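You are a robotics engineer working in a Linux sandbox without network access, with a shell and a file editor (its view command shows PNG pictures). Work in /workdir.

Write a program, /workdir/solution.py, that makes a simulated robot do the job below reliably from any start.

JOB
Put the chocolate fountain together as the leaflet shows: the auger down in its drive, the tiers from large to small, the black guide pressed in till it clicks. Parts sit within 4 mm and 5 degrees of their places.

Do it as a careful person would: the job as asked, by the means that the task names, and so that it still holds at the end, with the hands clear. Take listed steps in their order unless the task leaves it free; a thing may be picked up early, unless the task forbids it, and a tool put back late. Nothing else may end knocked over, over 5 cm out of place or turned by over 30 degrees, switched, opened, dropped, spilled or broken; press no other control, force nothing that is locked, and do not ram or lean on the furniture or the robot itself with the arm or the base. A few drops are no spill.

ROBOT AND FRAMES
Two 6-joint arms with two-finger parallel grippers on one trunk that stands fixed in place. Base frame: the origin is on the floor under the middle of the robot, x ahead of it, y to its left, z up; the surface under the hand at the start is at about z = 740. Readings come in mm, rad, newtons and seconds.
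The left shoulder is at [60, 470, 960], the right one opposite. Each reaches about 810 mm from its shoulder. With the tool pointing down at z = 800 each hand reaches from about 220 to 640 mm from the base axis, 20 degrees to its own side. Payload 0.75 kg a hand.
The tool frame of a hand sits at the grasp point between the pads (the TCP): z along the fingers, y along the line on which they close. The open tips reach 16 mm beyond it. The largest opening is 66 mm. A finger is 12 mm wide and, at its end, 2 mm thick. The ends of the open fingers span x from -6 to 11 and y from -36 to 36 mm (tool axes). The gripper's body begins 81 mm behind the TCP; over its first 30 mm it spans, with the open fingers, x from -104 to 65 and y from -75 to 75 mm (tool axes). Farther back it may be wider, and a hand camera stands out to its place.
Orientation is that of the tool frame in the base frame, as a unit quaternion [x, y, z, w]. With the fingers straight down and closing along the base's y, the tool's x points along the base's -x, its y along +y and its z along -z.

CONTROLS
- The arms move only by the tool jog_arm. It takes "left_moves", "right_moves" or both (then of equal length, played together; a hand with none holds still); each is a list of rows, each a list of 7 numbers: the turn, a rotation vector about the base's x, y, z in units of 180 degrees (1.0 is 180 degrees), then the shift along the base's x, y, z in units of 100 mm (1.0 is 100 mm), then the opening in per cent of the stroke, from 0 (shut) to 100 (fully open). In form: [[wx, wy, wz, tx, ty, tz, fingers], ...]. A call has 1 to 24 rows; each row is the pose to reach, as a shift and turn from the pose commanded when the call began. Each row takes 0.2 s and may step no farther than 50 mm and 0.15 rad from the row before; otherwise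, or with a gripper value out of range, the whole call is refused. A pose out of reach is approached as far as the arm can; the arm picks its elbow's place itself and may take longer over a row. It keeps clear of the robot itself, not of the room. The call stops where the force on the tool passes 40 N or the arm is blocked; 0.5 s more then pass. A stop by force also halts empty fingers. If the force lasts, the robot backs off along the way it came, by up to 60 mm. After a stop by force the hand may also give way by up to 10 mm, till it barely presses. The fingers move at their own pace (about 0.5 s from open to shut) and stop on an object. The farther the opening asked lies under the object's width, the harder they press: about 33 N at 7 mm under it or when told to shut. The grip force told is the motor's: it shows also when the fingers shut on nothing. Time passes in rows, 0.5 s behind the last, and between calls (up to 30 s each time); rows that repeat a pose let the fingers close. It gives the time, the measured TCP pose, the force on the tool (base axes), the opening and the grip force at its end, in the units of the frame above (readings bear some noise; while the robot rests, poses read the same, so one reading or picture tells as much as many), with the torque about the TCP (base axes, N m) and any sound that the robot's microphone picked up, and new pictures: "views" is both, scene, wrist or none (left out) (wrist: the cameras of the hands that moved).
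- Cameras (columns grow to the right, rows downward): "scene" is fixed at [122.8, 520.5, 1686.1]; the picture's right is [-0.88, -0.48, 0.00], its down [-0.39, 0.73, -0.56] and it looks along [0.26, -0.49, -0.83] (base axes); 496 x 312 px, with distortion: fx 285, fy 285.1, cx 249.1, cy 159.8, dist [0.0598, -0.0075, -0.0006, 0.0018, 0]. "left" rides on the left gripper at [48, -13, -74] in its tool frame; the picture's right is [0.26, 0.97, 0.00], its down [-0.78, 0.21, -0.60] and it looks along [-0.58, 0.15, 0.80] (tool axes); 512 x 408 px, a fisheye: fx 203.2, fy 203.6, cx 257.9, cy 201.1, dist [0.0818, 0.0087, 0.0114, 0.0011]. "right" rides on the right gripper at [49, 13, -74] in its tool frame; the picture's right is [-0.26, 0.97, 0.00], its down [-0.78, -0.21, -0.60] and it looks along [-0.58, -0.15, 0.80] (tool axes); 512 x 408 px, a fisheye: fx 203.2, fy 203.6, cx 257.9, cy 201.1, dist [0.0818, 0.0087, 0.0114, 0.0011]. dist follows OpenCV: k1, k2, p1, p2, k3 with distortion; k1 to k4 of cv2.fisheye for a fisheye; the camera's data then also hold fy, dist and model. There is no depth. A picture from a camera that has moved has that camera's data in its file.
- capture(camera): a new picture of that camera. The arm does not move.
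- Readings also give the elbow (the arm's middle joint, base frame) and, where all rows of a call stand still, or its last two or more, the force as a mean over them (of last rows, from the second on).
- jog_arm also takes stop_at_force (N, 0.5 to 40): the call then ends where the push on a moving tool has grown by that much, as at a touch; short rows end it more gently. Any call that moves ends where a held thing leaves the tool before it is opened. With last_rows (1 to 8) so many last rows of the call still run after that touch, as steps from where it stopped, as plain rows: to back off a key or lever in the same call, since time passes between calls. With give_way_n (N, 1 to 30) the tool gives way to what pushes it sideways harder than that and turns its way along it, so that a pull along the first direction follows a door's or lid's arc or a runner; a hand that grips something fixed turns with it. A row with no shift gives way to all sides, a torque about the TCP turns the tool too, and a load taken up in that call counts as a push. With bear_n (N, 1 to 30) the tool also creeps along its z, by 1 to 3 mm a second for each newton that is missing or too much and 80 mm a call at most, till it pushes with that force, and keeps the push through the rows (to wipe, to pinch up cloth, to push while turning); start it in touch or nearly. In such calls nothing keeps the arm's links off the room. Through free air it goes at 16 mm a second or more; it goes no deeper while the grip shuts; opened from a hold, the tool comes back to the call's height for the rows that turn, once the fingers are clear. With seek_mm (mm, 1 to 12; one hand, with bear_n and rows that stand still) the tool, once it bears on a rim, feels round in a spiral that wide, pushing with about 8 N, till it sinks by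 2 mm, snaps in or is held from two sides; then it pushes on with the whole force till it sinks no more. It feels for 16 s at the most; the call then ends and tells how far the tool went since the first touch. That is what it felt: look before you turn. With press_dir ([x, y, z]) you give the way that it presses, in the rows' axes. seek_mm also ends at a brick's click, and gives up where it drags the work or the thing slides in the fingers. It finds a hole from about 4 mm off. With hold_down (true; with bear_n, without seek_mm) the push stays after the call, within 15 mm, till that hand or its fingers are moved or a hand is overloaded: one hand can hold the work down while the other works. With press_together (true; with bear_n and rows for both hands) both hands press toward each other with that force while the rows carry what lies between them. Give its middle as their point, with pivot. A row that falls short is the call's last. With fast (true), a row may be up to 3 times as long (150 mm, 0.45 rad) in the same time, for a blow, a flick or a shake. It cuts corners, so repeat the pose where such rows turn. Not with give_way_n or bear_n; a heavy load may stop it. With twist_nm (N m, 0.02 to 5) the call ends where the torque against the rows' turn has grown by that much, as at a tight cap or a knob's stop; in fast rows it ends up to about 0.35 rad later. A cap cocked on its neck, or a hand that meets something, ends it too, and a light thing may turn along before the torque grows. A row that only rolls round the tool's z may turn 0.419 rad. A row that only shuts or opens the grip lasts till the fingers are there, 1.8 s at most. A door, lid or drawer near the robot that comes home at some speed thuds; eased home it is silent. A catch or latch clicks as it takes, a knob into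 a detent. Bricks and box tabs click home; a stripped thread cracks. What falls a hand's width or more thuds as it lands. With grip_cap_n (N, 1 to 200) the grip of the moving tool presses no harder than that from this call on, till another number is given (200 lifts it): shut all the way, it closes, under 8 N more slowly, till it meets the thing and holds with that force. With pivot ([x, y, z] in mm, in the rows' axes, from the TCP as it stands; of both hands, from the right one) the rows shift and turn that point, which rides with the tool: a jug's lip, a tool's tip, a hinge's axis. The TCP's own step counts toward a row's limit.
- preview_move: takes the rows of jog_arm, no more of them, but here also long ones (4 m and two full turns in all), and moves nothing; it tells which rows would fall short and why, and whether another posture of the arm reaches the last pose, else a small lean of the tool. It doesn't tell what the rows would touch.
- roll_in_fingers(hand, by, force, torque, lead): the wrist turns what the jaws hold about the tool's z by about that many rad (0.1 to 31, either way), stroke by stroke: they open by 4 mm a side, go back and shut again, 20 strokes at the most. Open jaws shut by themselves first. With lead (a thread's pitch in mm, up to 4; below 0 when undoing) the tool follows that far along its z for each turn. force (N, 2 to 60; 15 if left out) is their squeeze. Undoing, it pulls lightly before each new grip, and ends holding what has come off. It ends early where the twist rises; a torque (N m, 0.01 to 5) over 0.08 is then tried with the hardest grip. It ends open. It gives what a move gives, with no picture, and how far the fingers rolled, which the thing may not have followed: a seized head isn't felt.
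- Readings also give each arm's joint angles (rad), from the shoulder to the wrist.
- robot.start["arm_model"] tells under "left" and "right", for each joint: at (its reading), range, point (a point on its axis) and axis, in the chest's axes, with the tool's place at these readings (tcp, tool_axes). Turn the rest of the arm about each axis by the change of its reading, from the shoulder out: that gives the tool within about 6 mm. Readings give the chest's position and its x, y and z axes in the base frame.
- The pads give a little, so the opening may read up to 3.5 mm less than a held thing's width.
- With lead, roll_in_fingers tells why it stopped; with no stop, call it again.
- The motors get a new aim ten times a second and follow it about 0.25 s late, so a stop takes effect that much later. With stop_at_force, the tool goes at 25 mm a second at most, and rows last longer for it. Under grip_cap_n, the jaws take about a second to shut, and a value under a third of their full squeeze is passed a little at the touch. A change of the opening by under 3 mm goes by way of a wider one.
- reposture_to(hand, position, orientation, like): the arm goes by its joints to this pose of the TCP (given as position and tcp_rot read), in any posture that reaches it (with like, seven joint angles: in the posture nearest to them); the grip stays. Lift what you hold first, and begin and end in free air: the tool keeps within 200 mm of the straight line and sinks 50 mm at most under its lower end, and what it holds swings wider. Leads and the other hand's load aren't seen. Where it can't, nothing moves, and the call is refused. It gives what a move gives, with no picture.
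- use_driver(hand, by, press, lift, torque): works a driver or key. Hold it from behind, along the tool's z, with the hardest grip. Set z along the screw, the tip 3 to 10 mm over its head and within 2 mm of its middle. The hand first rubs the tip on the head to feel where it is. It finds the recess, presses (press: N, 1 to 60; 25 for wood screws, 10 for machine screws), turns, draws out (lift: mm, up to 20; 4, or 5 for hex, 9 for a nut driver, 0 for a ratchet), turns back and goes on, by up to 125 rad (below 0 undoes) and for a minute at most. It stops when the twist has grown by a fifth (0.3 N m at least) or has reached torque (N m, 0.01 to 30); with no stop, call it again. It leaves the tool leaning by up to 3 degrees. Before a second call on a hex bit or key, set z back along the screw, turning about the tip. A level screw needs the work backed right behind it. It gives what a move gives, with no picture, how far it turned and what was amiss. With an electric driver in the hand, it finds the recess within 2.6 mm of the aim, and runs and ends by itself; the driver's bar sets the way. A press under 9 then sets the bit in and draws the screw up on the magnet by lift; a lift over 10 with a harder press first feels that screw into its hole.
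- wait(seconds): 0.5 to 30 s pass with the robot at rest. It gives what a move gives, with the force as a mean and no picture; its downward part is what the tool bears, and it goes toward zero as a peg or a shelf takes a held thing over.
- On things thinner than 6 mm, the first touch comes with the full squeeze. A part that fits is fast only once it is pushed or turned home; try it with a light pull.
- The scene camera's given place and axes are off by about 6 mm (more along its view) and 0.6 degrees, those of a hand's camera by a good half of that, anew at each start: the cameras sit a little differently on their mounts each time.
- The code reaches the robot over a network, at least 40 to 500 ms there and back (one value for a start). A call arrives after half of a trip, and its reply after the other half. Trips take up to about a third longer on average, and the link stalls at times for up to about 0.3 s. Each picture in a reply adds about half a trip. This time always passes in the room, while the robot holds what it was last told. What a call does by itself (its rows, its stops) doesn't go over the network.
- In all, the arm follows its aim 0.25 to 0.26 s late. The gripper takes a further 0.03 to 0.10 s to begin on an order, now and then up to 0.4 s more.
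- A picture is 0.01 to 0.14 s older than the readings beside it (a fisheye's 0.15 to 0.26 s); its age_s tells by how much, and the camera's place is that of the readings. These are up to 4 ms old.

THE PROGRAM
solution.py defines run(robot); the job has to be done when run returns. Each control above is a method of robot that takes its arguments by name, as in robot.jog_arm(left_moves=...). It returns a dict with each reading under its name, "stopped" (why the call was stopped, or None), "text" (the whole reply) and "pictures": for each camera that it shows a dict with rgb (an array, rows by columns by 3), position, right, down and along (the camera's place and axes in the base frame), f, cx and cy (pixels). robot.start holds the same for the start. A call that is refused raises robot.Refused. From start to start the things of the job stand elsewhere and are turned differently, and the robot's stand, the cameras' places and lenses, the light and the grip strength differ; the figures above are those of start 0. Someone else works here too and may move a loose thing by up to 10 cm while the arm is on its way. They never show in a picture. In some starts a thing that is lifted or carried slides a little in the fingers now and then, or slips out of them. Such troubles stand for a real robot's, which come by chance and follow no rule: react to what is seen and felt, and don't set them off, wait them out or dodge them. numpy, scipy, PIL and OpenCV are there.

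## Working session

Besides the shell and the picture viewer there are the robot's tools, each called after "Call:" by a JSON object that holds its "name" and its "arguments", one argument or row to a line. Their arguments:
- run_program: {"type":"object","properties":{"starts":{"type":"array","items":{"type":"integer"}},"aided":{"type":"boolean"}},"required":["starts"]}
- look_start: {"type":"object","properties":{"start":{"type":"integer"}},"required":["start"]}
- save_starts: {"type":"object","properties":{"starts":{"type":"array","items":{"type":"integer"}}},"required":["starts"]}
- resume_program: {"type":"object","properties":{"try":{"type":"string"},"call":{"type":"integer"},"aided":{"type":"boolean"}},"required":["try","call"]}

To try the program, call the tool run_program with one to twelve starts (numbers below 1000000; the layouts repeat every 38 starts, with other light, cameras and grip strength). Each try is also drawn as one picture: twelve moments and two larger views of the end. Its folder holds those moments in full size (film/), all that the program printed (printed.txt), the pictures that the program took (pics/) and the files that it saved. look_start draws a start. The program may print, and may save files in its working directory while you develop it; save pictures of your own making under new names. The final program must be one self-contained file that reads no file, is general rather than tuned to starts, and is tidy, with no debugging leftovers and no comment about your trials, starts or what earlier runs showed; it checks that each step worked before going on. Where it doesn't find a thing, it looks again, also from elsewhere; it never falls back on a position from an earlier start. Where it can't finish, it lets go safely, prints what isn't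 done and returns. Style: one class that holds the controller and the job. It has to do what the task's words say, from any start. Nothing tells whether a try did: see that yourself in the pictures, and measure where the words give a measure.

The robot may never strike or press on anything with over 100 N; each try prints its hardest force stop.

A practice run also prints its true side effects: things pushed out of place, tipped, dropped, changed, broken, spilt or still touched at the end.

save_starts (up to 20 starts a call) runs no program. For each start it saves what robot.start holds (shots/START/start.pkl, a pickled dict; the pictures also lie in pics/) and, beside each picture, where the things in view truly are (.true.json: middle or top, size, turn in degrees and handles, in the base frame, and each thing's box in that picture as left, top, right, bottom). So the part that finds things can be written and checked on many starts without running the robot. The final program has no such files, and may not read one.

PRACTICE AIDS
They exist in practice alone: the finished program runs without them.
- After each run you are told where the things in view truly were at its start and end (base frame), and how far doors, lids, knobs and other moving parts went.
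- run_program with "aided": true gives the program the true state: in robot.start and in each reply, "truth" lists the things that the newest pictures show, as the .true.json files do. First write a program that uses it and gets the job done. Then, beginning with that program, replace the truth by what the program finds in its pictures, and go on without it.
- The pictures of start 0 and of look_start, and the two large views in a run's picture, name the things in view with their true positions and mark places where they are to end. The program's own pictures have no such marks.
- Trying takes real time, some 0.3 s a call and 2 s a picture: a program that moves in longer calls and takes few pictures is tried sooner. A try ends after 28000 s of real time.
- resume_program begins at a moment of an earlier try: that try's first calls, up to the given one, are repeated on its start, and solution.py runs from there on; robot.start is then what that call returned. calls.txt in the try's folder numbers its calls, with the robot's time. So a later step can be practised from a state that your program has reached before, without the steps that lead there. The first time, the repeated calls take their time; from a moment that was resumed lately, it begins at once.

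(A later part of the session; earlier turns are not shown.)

View /workdir/v/a.png

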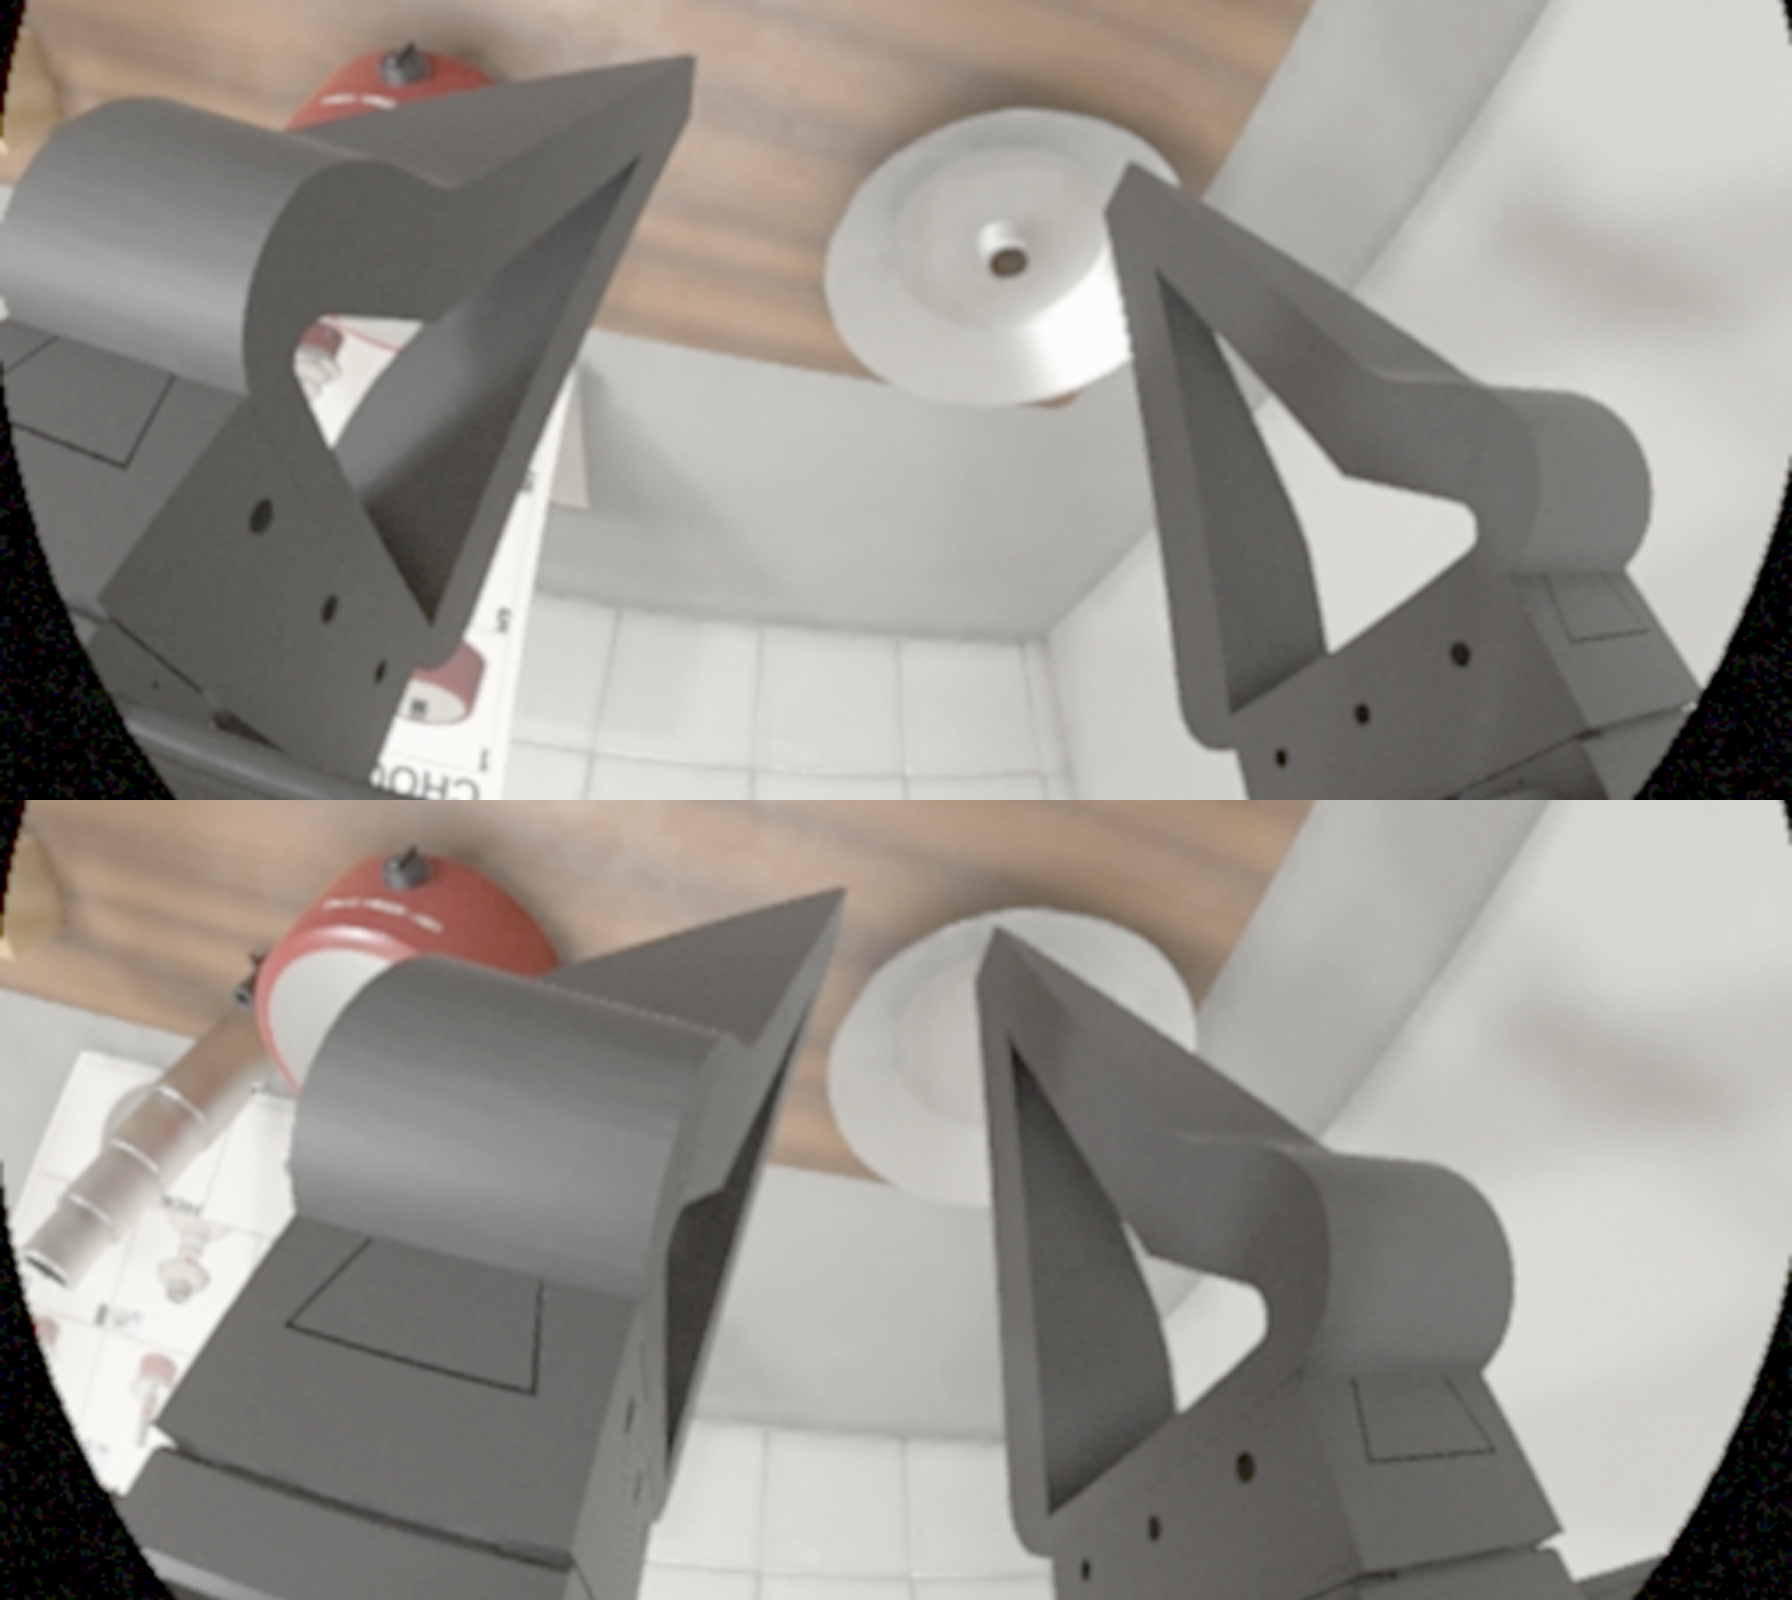

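```bash
cd /workdir && ls -la && cat src/a_head.py src/b_shapes.py
```

```text
total 148
drwxr-xr-x  9 agent agent  4096 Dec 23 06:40 .
drwxr-xr-x 22 root  root   4096 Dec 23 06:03 ..
drwxr-xr-x  2 agent agent  4096 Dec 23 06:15 __pycache__
-rw-r--r--  1 agent agent 32868 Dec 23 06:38 campose.pkl
-rw-r--r--  1 agent agent  1370 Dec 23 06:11 devlib.py
-rw-r--r--  1 agent agent  6374 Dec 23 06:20 fitlib.py
-rw-r--r--  1 agent agent  2134 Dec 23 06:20 g1.py
-rw-r--r--  1 agent agent  4106 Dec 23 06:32 g2.py
-rw-r--r--  1 agent agent  1561 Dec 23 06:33 g3.py
-rw-r--r--  1 agent agent   589 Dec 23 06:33 g4.py
-rw-r--r--  1 agent agent   900 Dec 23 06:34 g5.py
-rw-r--r--  1 agent agent  1506 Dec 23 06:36 g6.py
-rw-r--r--  1 agent agent  1099 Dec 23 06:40 g7.py
-rw-r--r--  1 agent agent  2174 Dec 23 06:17 geo.py
-rw-r--r--  1 agent agent  1196 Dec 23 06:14 kin.py
-rw-r--r--  1 agent agent  2282 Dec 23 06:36 lib.py
-rw-r--r--  1 agent agent   564 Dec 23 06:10 mont.py
drwxr-xr-x  2 agent agent  4096 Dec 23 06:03 pics
-rw-r--r--  1 agent agent  1680 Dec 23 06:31 play.py
drwxr-xr-x 12 agent agent  4096 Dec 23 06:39 runs
drwxr-xr-x 40 agent agent  4096 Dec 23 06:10 shots
-rw-r--r--  1 agent agent   885 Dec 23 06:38 solution.py
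drwxr-xr-x  2 agent agent  4096 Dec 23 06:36 src
drwxr-xr-x  3 agent agent  4096 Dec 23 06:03 start0
-rw-r--r--  1 agent agent   617 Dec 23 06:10 survey.py
drwxr-xr-x  2 agent agent  4096 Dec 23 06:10 v
"""Assemble the chocolate fountain with two soft arms, guided by the hand cameras."""
from types import SimpleNamespace

import cv2
import numpy as np
from scipy.spatial.transform import Rotation

UP = np.array([0.0, 0.0, 1.0])
EYE = np.eye(3)


def turn(vector):
    return Rotation.from_rotvec(vector).as_matrix()


def turn_of(matrix):
    return Rotation.from_matrix(matrix).as_rotvec()


def unit(v):
    return v / (np.linalg.norm(v, axis=-1, keepdims=True) + 1e-12)


def pose(rotation=EYE, position=(0, 0, 0)):
    out = np.eye(4)
    out[:3, :3], out[:3, 3] = rotation, position
    return out


def carry(frame, points):
    return np.asarray(points) @ frame[:3, :3].T + frame[:3, 3]


def local(frame, points):
    return (np.asarray(points) - frame[:3, 3]) @ frame[:3, :3]


def shifted(frame, shift):
    return pose(frame[:3, :3], frame[:3, 3] + shift)


def twisted(frame, twist):
    """The frame, shifted by twist[:3] and turned about its own origin by twist[3:]."""
    return pose(turn(twist[3:]) @ frame[:3, :3], frame[:3, 3] + twist[:3])


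def twists(frame, axes, centre):
    """Columns of the twists of a frame that turns about the given axes through centre."""
    axes = np.atleast_2d(axes)
    return np.hstack([np.cross(axes, frame[:3, 3] - centre), axes]).T


def slides(directions):
    directions = np.atleast_2d(directions)
    return np.hstack([directions, 0 * directions]).T


# ---------------------------------------------------------------- the parts (mm)

def solid(*rows, wires=None):
    """A solid of revolution from rows of (radius, height, mark), going up its outside.

    Mark 1: the circle shows as a line; 0: only as a silhouette; -1: never; -2: nor does the next face.
    """
    rows = np.array(rows, float)
    return SimpleNamespace(profile=rows[:, :2], marks=rows[:, 2], wires=wires, radius=rows[:, 0].max(),
                           height=rows[:, 1].max(), middle=UP * rows[:, 1].max() / 2)


def tier(radius, height, bore, shoulder):
    collar = bore + 2.6
    return solid((bore, shoulder - 3, -2), (radius - 1, 0, -2), (radius, 0.5, 1),
                 (0.2 * collar + 0.8 * radius, 0.5 * shoulder, 0), (0.5 * (collar + radius), 0.79 * shoulder, 0),
                 (collar, shoulder, -1), (collar, height, 1), (bore, height, 1), (bore, shoulder - 3, -1))


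def board_edges(eye):
    for axis, length, width in ((0, 420, 180), (1, 180, 420)):
        for side in (-1, 1):
            middle = side * width * EYE[1 - axis] - UP * (14 if side * eye[1 - axis] > width else 1)
            yield middle - (length - 25) * EYE[axis], middle + (length - 25) * EYE[axis]


SHAPES = {
    "board": SimpleNamespace(profile=None, wires=board_edges, middle=0 * UP),
    "base": solid((0, 3, -2), (79, 3, 0), (69.4, 72, 0), (62, 75, 0), (60, 75, 1), (10.3, 75, 0), (10.3, 96, 0),
                  (9.3, 97, 0), (0, 97, -1)),
    "basin": solid((11, 0, -2), (60, 0, 0), (97, 37, 0), (96.5, 38, 1), (60, 1.6, 1), (13.5, 1.6, -1),
                   (13.5, 21.6, 0), (11, 21.6, 1), (11, 0, -1)),
    "large": tier(71, 41, 22.7, 28),
    "middle": tier(57, 37, 19.6, 25),
    "small": tier(43, 34, 16.5, 22),
    "crown": solid((14, 0, -2), (16, 0, 0), (16, 7, 0), (27, 17, 0), (27, 28, 1), (25, 28, 1), (25, 18, -1),
                   (11.6, 13.7, 1), (11.6, 10, -1)),
}
```

```bash
cd /workdir && cat src/c_vision.py lib.py
```

```text
# ---------------------------------------------------------------- cameras and outline fitting

def project(shot, points):
    d = local(shot.frame, points)
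    x, y, z, k = d[..., 0], d[..., 1], d[..., 2], shot.dist
    if shot.fisheye:
        r = np.hypot(x, y) + 1e-9
        t = np.minimum(np.arctan2(r, z), 1.5)
        t2 = t * t
        s = t * (1 + t2 * (k[0] + t2 * (k[1] + t2 * (k[2] + t2 * k[3])))) / r
        u, v = x * s, y * s
    else:
        a, b = np.clip(x / np.maximum(z, 1), -1.5, 1.5), np.clip(y / np.maximum(z, 1), -1.5, 1.5)
        r2 = a * a + b * b
        s = 1 + r2 * (k[0] + r2 * (k[1] + r2 * k[4]))
        u = a * s + 2 * k[2] * a * b + k[3] * (r2 + 2 * a * a)
        v = b * s + k[2] * (r2 + 2 * b * b) + 2 * k[3] * a * b
    return np.stack([u, v], -1) * shot.focal + shot.centre


def make_shot(picture):
    axes = np.array([picture["right"], picture["down"], picture["along"]], float).T
    rgb = np.asarray(picture["rgb"])[..., :3]
    shot = SimpleNamespace(
        frame=pose(Rotation.from_matrix(axes).as_matrix(), picture["position"]), rgb=rgb,
        fisheye=picture.get("model") == "fisheye", dist=np.asarray(picture["dist"], float),
        focal=np.array([picture["f"], picture.get("fy", picture["f"])]),
        centre=np.array([picture["cx"], picture["cy"]]), free={})
    shot.image = cv2.GaussianBlur(np.sqrt(rgb.astype(np.float32) / 255 + 0.02), (0, 0), 0.6)
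    rows, columns = np.mgrid[:rgb.shape[0], :rgb.shape[1]]
    shot.clear = np.hypot(columns - shot.centre[0], rows - shot.centre[1]) < (246 if shot.fisheye else 1e4)
    shot.clear[:2] = shot.clear[-2:] = shot.clear[:, :2] = shot.clear[:, -2:] = False
    return shot


def lookup(image, pixels):
    """The nearest pixels of an image; those outside take the value at its border."""
    ij = np.rint(pixels).astype(int)
    return image[np.clip(ij[..., 1], 0, image.shape[0] - 1), np.clip(ij[..., 0], 0, image.shape[1] - 1)]


def hidden(profile, points, eye):
    """Which points a solid of revolution hides from the eye (all in the solid's frame)."""
    length = np.linalg.norm(eye - points, axis=1, keepdims=True)
    d = (eye - points) / length
    step = np.diff(profile, axis=0)
    dz = np.where(np.abs(step[:, 1]) < 1e-3, 1e-3, step[:, 1])
    u0, u1 = (points[:, 2:] - profile[:-1, 1]) / dz, d[:, 2:] / dz
    r0, r1 = profile[:-1, 0] + step[:, 0] * u0, step[:, 0] * u1
    a = (d[:, :2] ** 2).sum(1, keepdims=True) - r1 * r1 + 1e-12
    b = (points[:, :2] * d[:, :2]).sum(1, keepdims=True) - r0 * r1
    square = b * b - a * ((points[:, :2] ** 2).sum(1, keepdims=True) - r0 * r0)
    out = np.zeros(len(points), bool)
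    for sign in (-1, 1):
        t = (sign * np.sqrt(np.maximum(square, 0)) - b) / a
        u = u0 + u1 * t
        out |= ((square > 0) & (t > 0.05) & (t < length) & (u >= 0) & (u <= 1)).any(1)
    return out


def outline(shape, eye, step):
    """Points, tangents and outward normals of the edges that a shape shows to the eye."""
    found = [np.zeros((0, 9))]
    if shape.profile is not None:
        r, z = shape.profile.T
        along = unit(np.diff(shape.profile, axis=0))
        nr, nz = along[:, 1], -along[:, 0]
        reach, facing = np.hypot(*eye[:2]) + 1e-9, np.arctan2(eye[1], eye[0])
        level = nr * r[:-1] + nz * (z[:-1] - eye[2])
        for i in range(len(r) - 1):
            if i and r[i] > 0.5 and shape.marks[i] >= 0:
                a = np.linspace(0, 2 * np.pi, max(10, int(2 * np.pi * r[i] / step)), endpoint=False)
                below, above = (nr[j] * reach * np.cos(a) > level[j] for j in (i - 1, i))
                a = a[(below != above) | (below & (shape.marks[i] > 0))] + facing
                c, s, m = np.cos(a), np.sin(a), unit(np.array([nr[i - 1] + nr[i], nz[i - 1] + nz[i]]))
                found.append(np.c_[r[i] * c, r[i] * s, z[i] + 0 * a, -s, c, 0 * a, m[0] * c, m[0] * s, m[1] + 0 * a])
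            if abs(nr[i]) * reach > abs(level[i]) and shape.marks[i] > -2:
                count = int(round(np.hypot(r[i + 1] - r[i], z[i + 1] - z[i]) / step))
                f = np.tile((np.arange(count) + 0.5) / max(count, 1), 2)
                a = facing + np.repeat([-1, 1], count) * np.arccos(level[i] / (nr[i] * reach))
                c, s, radius = np.cos(a), np.sin(a), r[i] + f * (r[i + 1] - r[i])
                found.append(np.c_[radius * c, radius * s, z[i] + f * (z[i + 1] - z[i]), along[i, 0] * c,
                                   along[i, 0] * s, along[i, 1] + 0 * a, nr[i] * c, nr[i] * s, nz[i] + 0 * a])
    for start, end in shape.wires(eye) if shape.wires else ():
        count = max(1, int(round(np.linalg.norm(end - start) / step)))
        f = (np.arange(count)[:, None] + 0.5) / count
        found.append(np.c_[start + f * (end - start), np.tile(unit(end - start), (count, 1)), np.zeros((count, 3))])
    return np.split(np.vstack(found), 3, axis=1)


def visible_edges(shot, frame, body, bodies, spacing):
    """The edges of a body, standing at frame, that the shot can show."""
    eye = shot.frame[:3, 3]
    eye_in_body = local(frame, eye)
    distance = max(np.linalg.norm(eye_in_body - body.shape.middle), 60)
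    points, tangents, normals = outline(body.shape, eye_in_body, spacing * distance / shot.focal[0])
    lifted = carry(frame, points + 0.3 * normals)
    seen = lookup(shot.clear, project(shot, lifted))
    for other in bodies:
        if other.shape.profile is not None and seen.any():
            seen[seen] = ~hidden(other.shape.profile, local(other.frame, lifted[seen]), local(other.frame, eye))
    return carry(frame, points[seen]), tangents[seen] @ frame[:3, :3].T


def edge_strength(shot, pixels, normals, offsets):
    """The change of colour across each edge point, at the given offsets along its normal."""
    grid = np.r_[offsets[0] - 0.5, offsets, offsets[-1] + 0.5]
    line = pixels[:, None] + grid[None, :, None] * normals[:, None]
    side = (normals[:, ::-1] * [-1, 1])[:, None]
    colour = 0
    for k in (-1, 0, 1):
        at = (line + k * side).astype(np.float32)
        colour = colour + cv2.remap(shot.image, at[..., 0], at[..., 1], cv2.INTER_CUBIC,
                                    borderMode=cv2.BORDER_REPLICATE) / 3
    return np.sqrt(((colour[:, 2:] - colour[:, :-2]) ** 2).mean(-1))


def edge_tables(strength, offsets, spread):
    """For each edge point and offset: how well nearby image edges support it, and where they lie."""
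    middle, before, after = strength[:, 1:-1], strength[:, :-2], strength[:, 2:]
    weight = ((middle > before) & (middle >= after)) * middle ** 2 / (middle ** 2 + 0.022 ** 2)
    place = offsets[1:-1] + 0.5 * np.clip((after - before) / (2 * (2 * middle - before - after) + 1e-9), -0.5, 0.5)
    kernel = np.exp(-0.5 * ((offsets[1:-1, None] - offsets) / spread) ** 2)
    total = weight @ kernel
    return total / (total + 0.3) * 1.3, (weight * place) @ kernel / (total + 1e-9)


def fit_outlines(shots, bodies, search=0.0, starts=150, spacing=3.0):
    """Move shots and bodies so that the bodies' edges lie on those of the pictures.

    Each has `free`, a dict of named 6 x n matrices: its twists per standard deviation of
    unknowns that it may share with others. `search` is the farthest shift tried, in pixels.
    Frames are changed in place; each body gets `support`, the share of its edges that was found.
    """
    things, slots, size = shots + bodies, {}, 0
    for thing in things:
        for name, columns in thing.free.items():
            if name not in slots:
                slots[name] = slice(size, size + columns.shape[1])
                size += columns.shape[1]
    bases, origins = {}, [thing.frame for thing in things]
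    for thing in things:
        bases[id(thing)] = np.zeros((6, size))
        for name, columns in thing.free.items():
            bases[id(thing)][:, slots[name]] = columns
    x, information = np.zeros(size), np.eye(size)
    rounds = [(search, (4, 2.5, 1.5, 1))] * (search > 8) + [(min(search, 8), (2, 1.3, 0.9))] * (search > 0)
    for number, (span, spreads) in enumerate(rounds + [(0, (1.2, 0.8)), (0, (0.7, 0.6))]):
        offsets = np.arange(-np.ceil(span) - 4, np.ceil(span) + 4.1, 0.5)
        rows, strengths, owners = [], [], []
        for shot in shots:
            for index, body in enumerate(bodies):
                if getattr(body, "only", None) not in (None, shot):
                    continue
                points, tangents = visible_edges(shot, body.frame, body, bodies, spacing * (1.5 if span > 8 else 1))
                if len(points) == 0:
                    continue
                pixels = project(shot, points)
                slope = np.stack([project(shot, points + 0.01 * e) - pixels for e in EYE], -1) / 0.01
                normals = unit(np.einsum("nij,nj->ni", slope, tangents))[:, ::-1] * [1, -1]
                g = np.einsum("ni,nij->nj", normals, slope)
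                rows.append(np.c_[g, np.cross(points - body.frame[:3, 3], g)] @ bases[id(body)]
                            - np.c_[g, np.cross(points - shot.frame[:3, 3], g)] @ bases[id(shot)])
                strengths.append(edge_strength(shot, pixels, normals, offsets))
                owners.append(np.full(len(points), index))
        if not rows:
            owners, support = np.zeros(0, int), np.zeros((1, 0))
            break
        slope, strength, owners = np.vstack(rows), np.vstack(strengths), np.concatenate(owners)
        steps = np.zeros((1, size))
        if span:
            steps = np.random.default_rng(number).normal(size=(starts // (number + 1), size))
            steps[0] = 0
            steps /= np.maximum(1, 1.3 * np.percentile(np.abs(steps @ slope.T), 90, axis=1) / span)[:, None]
        for spread in spreads:
            weights, places = edge_tables(strength, offsets, spread)
            share = 1 / (0.6 + spread) ** 2
            for _ in range(5):
                now = steps @ slope.T
                at = np.arange(len(slope)), np.clip(np.rint(2 * (now - offsets[0])).astype(int), 0, len(offsets) - 1)
                support = weights[at]
                information = slope.T @ (slope * (support.mean(0) * share + 1e-4)[:, None]) + np.eye(size)
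                pull = (support * np.clip(places[at] - now, -2 * spread, 2 * spread) * share) @ slope - x - steps
                steps = steps + np.linalg.solve(information, pull.T).T * (1.3 if span else 1.0)
            order = np.argsort(0.5 * ((x + steps) ** 2).sum(1) - 0.5 * support.sum(1))
            steps, support = steps[order[:max(1, len(order) // 2)]], support[order]
        x = x + steps[0]
        for thing, origin in zip(things, origins):
            thing.frame = twisted(origin, bases[id(thing)] @ x)
    for index, body in enumerate(bodies):
        body.count = int((owners == index).sum())
        body.support = float(support[0, owners == index].mean()) if body.count else 0.0
    spread = np.linalg.inv(information)
    return SimpleNamespace(value={name: x[at] for name, at in slots.items()},
                           spread={name: spread[at, at] for name, at in slots.items()},
                           score=float(support[0].sum() - x @ x))
# dev: load all src parts into one namespace
import glob as _g, pickle, json
for _f in sorted(_g.glob('/workdir/src/[a-y]_*.py')): exec(compile(open(_f).read(),_f,'exec'))
np.set_printoptions(linewidth=200,suppress=True,precision=1)
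NAMES={'fountain base':'base','fountain basin':'basin','fountain column':'column','fountain auger':'auger','large tier':'large','middle tier':'middle','small tier':'small','fountain crown':'crown','auger guide':'guide','walnut serving board':'board','auger holder':'holder','fountain leaflet':'leaflet'}
def load(f): return pickle.load(open(f,'rb'))
def save(f,im): cv2.imwrite(f,im[...,::-1])
def truth(st):
    T={}
    for c in ['scene','left','right']:
        for t in json.load(open(f'/workdir/shots/{st%38}/pics/000_{c}.true.json'))['things']: T[NAMES[t['name']]]=t
    return T
def tile(ims,cols):
    while len(ims)%cols: ims=ims+[0*ims[0]]
    return np.vstack([np.hstack(ims[k:k+cols]) for k in range(0,len(ims),cols)])
def dark_mask(shot):
    g=cv2.GaussianBlur(shot.rgb.max(2),(0,0),1.5)<62
    g=cv2.morphologyEx(g.astype(np.uint8),cv2.MORPH_OPEN,np.ones((7,7),np.uint8))
    n,lab=cv2.connectedComponents(g); keep=set(lab[330:].ravel()); keep.discard(0)
    shot.clear&=cv2.dilate(np.isin(lab,list(keep)).astype(np.uint8),np.ones((7,7),np.uint8))==0
def overlay(shot,bodies,size=600,focus=None,pad=15,gamma=0.7,box=None,spacing=4,flip=True):
    cols=[(0,255,0),(255,0,255),(0,255,255),(255,255,0),(255,80,0),(0,100,255)]
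    U=[project(shot,visible_edges(shot,b.frame,b,bodies,spacing)[0]) if getattr(b,'only',None) in (None,shot) else np.zeros((0,2)) for b in bodies]
    if box is not None: c,half=np.array(box[:2]),box[2]
    elif focus is None or not sum(len(U[i]) for i in focus): c,half=np.array(shot.rgb.shape[1::-1])/2,shot.rgb.shape[1]/2
    else: uv=np.vstack([U[i] for i in focus]); c=(uv.min(0)+uv.max(0))/2; half=(uv.max(0)-uv.min(0)).max()/2+pad
    s=size/(2*half)*(-1 if flip and shot.fisheye else 1); A=np.array([[s,0,size/2-s*c[0]],[0,s,size/2-s*c[1]]])
    im=cv2.warpAffine((255*(shot.rgb/255.)**gamma).astype(np.uint8),A,(size,size),flags=cv2.INTER_CUBIC)
    for k,uv in enumerate(U):
        for p in uv@A[:,:2].T+A[:,2]: cv2.circle(im,(int(p[0]*16),int(p[1]*16)),17,cols[k%6],-1,cv2.LINE_AA,4)
    return im
```

```bash
cd /workdir && cat devlib.py kin.py play.py geo.py solution.py
```

```text
import numpy as np, cv2, pickle, os, sys
from scipy.spatial.transform import Rotation as Rot
DOWN=Rot.from_quat([0,1,0,0])
class Dev:
    def __init__(s,robot):
        s.r=robot; s.last=robot.start; s.n=0
    def pos(s,h): return np.array(s.last[h+'_position'],float)
    def rot(s,h): return Rot.from_quat(s.last[h+'_tcp_rot'])
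    def move(s,h,p=None,R=None,g=100,step=45,views='none',**kw):
        p0=s.pos(h); R0=s.rot(h)
        d=np.zeros(3) if p is None else np.array(p,float)-p0
        w=np.zeros(3) if R is None else (R*R0.inv()).as_rotvec()
        n=max(1,int(np.ceil(max(np.linalg.norm(d)/step,np.linalg.norm(w)/0.14))))
        parts=int(np.ceil(n/23)); n=int(np.ceil(n/parts))
        for k in range(parts):
            rows=[list(w/parts*(i+1)/n/np.pi)+list(d/parts*(i+1)/n/100)+[g] for i in range(n)]
            s.last=s.r.jog_arm(**{h+'_moves':rows},views=views if k==parts-1 else 'none',**kw)
        return s.last
    def snap(s,c,tag=''):
        o=s.r.capture(camera=c); s.last={**s.last,**o}
        d={k:v for k,v in s.last.items() if k!='pictures'}; d['pic']=o['pictures'][c]; d['cam']=c; d['tag']=tag
        pickle.dump(d,open('snap%03d.pkl'%s.n,'wb')); s.n+=1
        return o
def ori(yaw=0,pitch=0,roll=0):
    return Rot.from_euler('z',yaw,degrees=True)*Rot.from_euler('y',-pitch,degrees=True)*Rot.from_euler('x',roll,degrees=True)*DOWN
import numpy as np
from scipy.spatial.transform import Rotation as Rot
SH={'left':np.array([60.,470,960]),'right':np.array([60.,-470,960])}
L1,L2,L3,OFF=305.9,300.0,199.7,0.1974
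def Rz(a): c,s=np.cos(a),np.sin(a); return np.array([[c,-s,0],[s,c,0],[0,0,1]])
def Ry(a): c,s=np.cos(a),np.sin(a); return np.array([[c,0,s],[0,1,0],[-s,0,c]])
def Rx(a): c,s=np.cos(a),np.sin(a); return np.array([[1,0,0],[0,c,-s],[0,s,c]])
def fk(h,q):
    sg=-1 if h=='left' else 1
    R=Rz(sg*q[0]); e=SH[h]+R@Ry(q[1]+OFF)@[0,0,L1]
    R=R@Ry(q[1]+q[3]); w=e+R@[0,0,L2]
    R=R@Rz(sg*q[4])@Ry(q[5])@Rz(sg*q[6])
    return w+R@[0,0,L3],R,e,w
def ik(h,p,R,flip=False):
    sg=-1 if h=='left' else 1
    d=np.asarray(p)-L3*R[:,2]-SH[h]; a=np.arctan2(d[1],d[0]); r=np.hypot(d[0],d[1]); D=np.linalg.norm(d)
    c=(D*D-L1*L1-L2*L2)/(2*L1*L2)
    if abs(c)>1: return None
    b=np.arccos(c); u=np.arctan2(r,d[2])-np.arctan2(L2*np.sin(b),L1+L2*np.cos(b))
    M=(Rz(a)@Ry(u+b)).T@R
    j5=np.arccos(np.clip(M[2,2],-1,1)); j4=np.arctan2(M[1,2],M[0,2]); j6=np.arctan2(M[2,1],-M[2,0])
    if flip: j5=-j5; j4=(j4+2*np.pi)%(2*np.pi)-np.pi; j6=(j6+2*np.pi)%(2*np.pi)-np.pi
    return np.array([sg*a,u-OFF,0,b+OFF,sg*j4,j5,sg*j6])
import pickle,numpy as np
from kin import *
np.set_printoptions(linewidth=200,suppress=True,precision=2)
def frames(h,q):
    sg=-1 if h=='left' else 1
    R0=Rz(sg*q[0]); R1=R0@Ry(q[1]); e=SH[h]+R1@[60,0,300]; R2=R0@Ry(q[1]+q[3]); w=e+R2@[0,0,300]
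    R3=R2@Rz(sg*q[4]); R4=R3@Ry(q[5]); R5=R4@Rz(sg*q[6])
    piv=np.array([SH[h],SH[h],e,w,w,w]); ax=np.array([sg*R0[:,2],R0[:,1],R0[:,1],sg*R2[:,2],R3[:,1],sg*R5[:,2]])
    com=np.array([SH[h]+R1@[21,0,227],e+R2@[0,0,187],w+R5@[-8,0,85]])
    return piv,ax,com,w+R5@[0,0,199.7]
def grav(h,q):
    piv,ax,com,p=frames(h,q); m=np.array([0.79,0.74,0.72]); first=[0,0,1,2,2,2]
    return np.array([sum(ax[j]@np.cross(com[k]-piv[j],[0,0,-9.81e-3*m[k]]) for k in range(first[j],3)) for j in range(6)])
if __name__=='__main__':
  for st in [4,12,20]:
    L=pickle.load(open(f'runs/009_start{st}/log.pkl','rb')); I=[0,1,3,4,5,6]
    for h in ['left','right']:
        l=[x for x in L if x['h']==h and not isinstance(x['tag'],str)]
        E=np.array([(x['q']-x['qc'])[I] for x in l])*1000; S=np.array([x['tag'][I] for x in l]); G=np.array([grav(h,x['q']) for x in l])
        tau=[]
        for x in l:
            piv,ax,com,p=frames(h,x['q']); tau.append([ax[j]@(np.cross((p-piv[j])/1000,x['F'])+x['T']) for j in range(6)])
        tau=np.array(tau)
        print(st,h)
        for j in range(6):
            A=np.c_[np.ones(len(l)),G[:,j],-S[:,j],-S[:,j]*np.abs(G[:,j])]; c=np.linalg.lstsq(A,E[:,j],rcond=None)[0]
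            B=np.c_[E[:,j]/1000,G[:,j]]; k=np.linalg.lstsq(B,tau[:,j],rcond=None)[0]
            print('  ',j,c,'res %.1f'%(E[:,j]-A@c).std(),'G %.1f..%.1f'%(G[:,j].min(),G[:,j].max()),'kp',k,'%.2f'%(tau[:,j]-B@k).std())
import numpy as np, cv2, pickle, json
def project(cam,P):
    P=np.asarray(P,float); d=P-cam['position']
    x=d@cam['right']; y=d@cam['down']; z=d@cam['along']
    k=cam['dist']
    if cam['model']=='fisheye':
        r=np.hypot(x,y)+1e-9; t=np.arctan2(r,z); t2=t*t
        s=t*(1+t2*(k[0]+t2*(k[1]+t2*(k[2]+t2*k[3]))))/r
        u,v=x*s,y*s
    else:
        a,b=x/z,y/z; r2=a*a+b*b; s=1+r2*(k[0]+r2*(k[1]+r2*k[4]))
        u=a*s+2*k[2]*a*b+k[3]*(r2+2*a*a); v=b*s+k[2]*(r2+2*b*b)+2*k[3]*a*b
    return np.stack([cam['cx']+cam['f']*u,cam['cy']+cam['fy']*v],-1)
def plane_view(cam,o,ex,ey,w,h,res):
    xs=(np.arange(int(w/res))*res-w/2); ys=(np.arange(int(h/res))*res-h/2)
    P=np.array(o,float)+xs[None,:,None]*np.array(ex,float)+ys[:,None,None]*np.array(ey,float)
    uv=project(cam,P).astype(np.float32)
    return cv2.remap(cam['rgb'],uv[...,0],uv[...,1],cv2.INTER_CUBIC)
def look_at(cam,p,size,res,up=(0,0,1)):
    a=np.array(p,float)-cam['position']; a/=np.linalg.norm(a)
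    ex=np.cross(a,up); ex/=np.linalg.norm(ex); ey=np.cross(a,ex)
    return plane_view(cam,p,ex,ey,size,size,res)
def save(f,im): cv2.imwrite(f,im[...,::-1])
def load(f): return pickle.load(open(f,'rb'))
def unproject(cam,uv):
    uv=np.asarray(uv,float); a=(uv[...,0]-cam['cx'])/cam['f']; b=(uv[...,1]-cam['cy'])/cam['fy']; k=cam['dist']
    if cam['model']=='fisheye':
        rd=np.hypot(a,b)+1e-12; t=rd.copy()
        for _ in range(12):
            t2=t*t; t=t-(t*(1+t2*(k[0]+t2*(k[1]+t2*(k[2]+t2*k[3]))))-rd)/(1+t2*(3*k[0]+t2*(5*k[1]+t2*(7*k[2]+9*t2*k[3]))))
        x,y,z=np.sin(t)*a/rd,np.sin(t)*b/rd,np.cos(t)
    else:
        x,y=a.copy(),b.copy()
        for _ in range(10):
            r2=x*x+y*y; s=1+r2*(k[0]+r2*(k[1]+r2*k[4]))
            x,y=(a-2*k[2]*x*y-k[3]*(r2+2*x*x))/s,(b-k[2]*(r2+2*y*y)-2*k[3]*x*y)/s
        z=np.ones_like(x)
    d=x[...,None]*cam['right']+y[...,None]*cam['down']+z[...,None]*cam['along']
    return d/np.linalg.norm(d,axis=-1,keepdims=True)
def zoom(cam,uv,fov,n=500,gamma=1):
    d=unproject(cam,uv); s=2*np.tan(np.radians(fov/2))*100
    im=look_at(cam,cam['position']+100*d,s,s/n*0.99999)
    return (255*(im/255.)**gamma).astype(np.uint8)[:n,:n]
import sys; sys.path.insert(0,'/workdir')
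from devlib import *
from kin import *
def run(robot):
    d=Dev(robot); h='left'; log=[]
    d.move('right',[300,-300,1100],ori())
    R=ori(-38,35); p=np.array([470,170,960.])
    o=robot.reposture_to(hand=h,position=list(p+[0,0,60]),orientation=list(R.as_quat()))
    qc=ik(h,p+[0,0,60],R.as_matrix())
    def go(qs):
        nonlocal qc
        p0,R0=fk(h,qc)[:2]; rows=[]
        for q1 in qs:
            p1,R1=fk(h,q1)[:2]; rows.append(list(Rot.from_matrix(R1@R0.T).as_rotvec()/np.pi)+list((p1-p0)/100)+[100])
        d.last=robot.jog_arm(left_moves=rows); qc=qs[-1].copy()
    q=ik(h,p,R.as_matrix()); go([(q+qc)/2,q]); d.snap(h,qc.copy())
    for j,steps in [(1,[-12]*7+[12]*7),(0,[5]*3+[-4]*6+[4]*5),(3,[10]*3+[-8]*6),(5,[10]*3+[-8]*5)]:
        for s in steps:
            q1=qc.copy(); q1[j]+=s/1000; go([q1]); d.snap(h,qc.copy())
```

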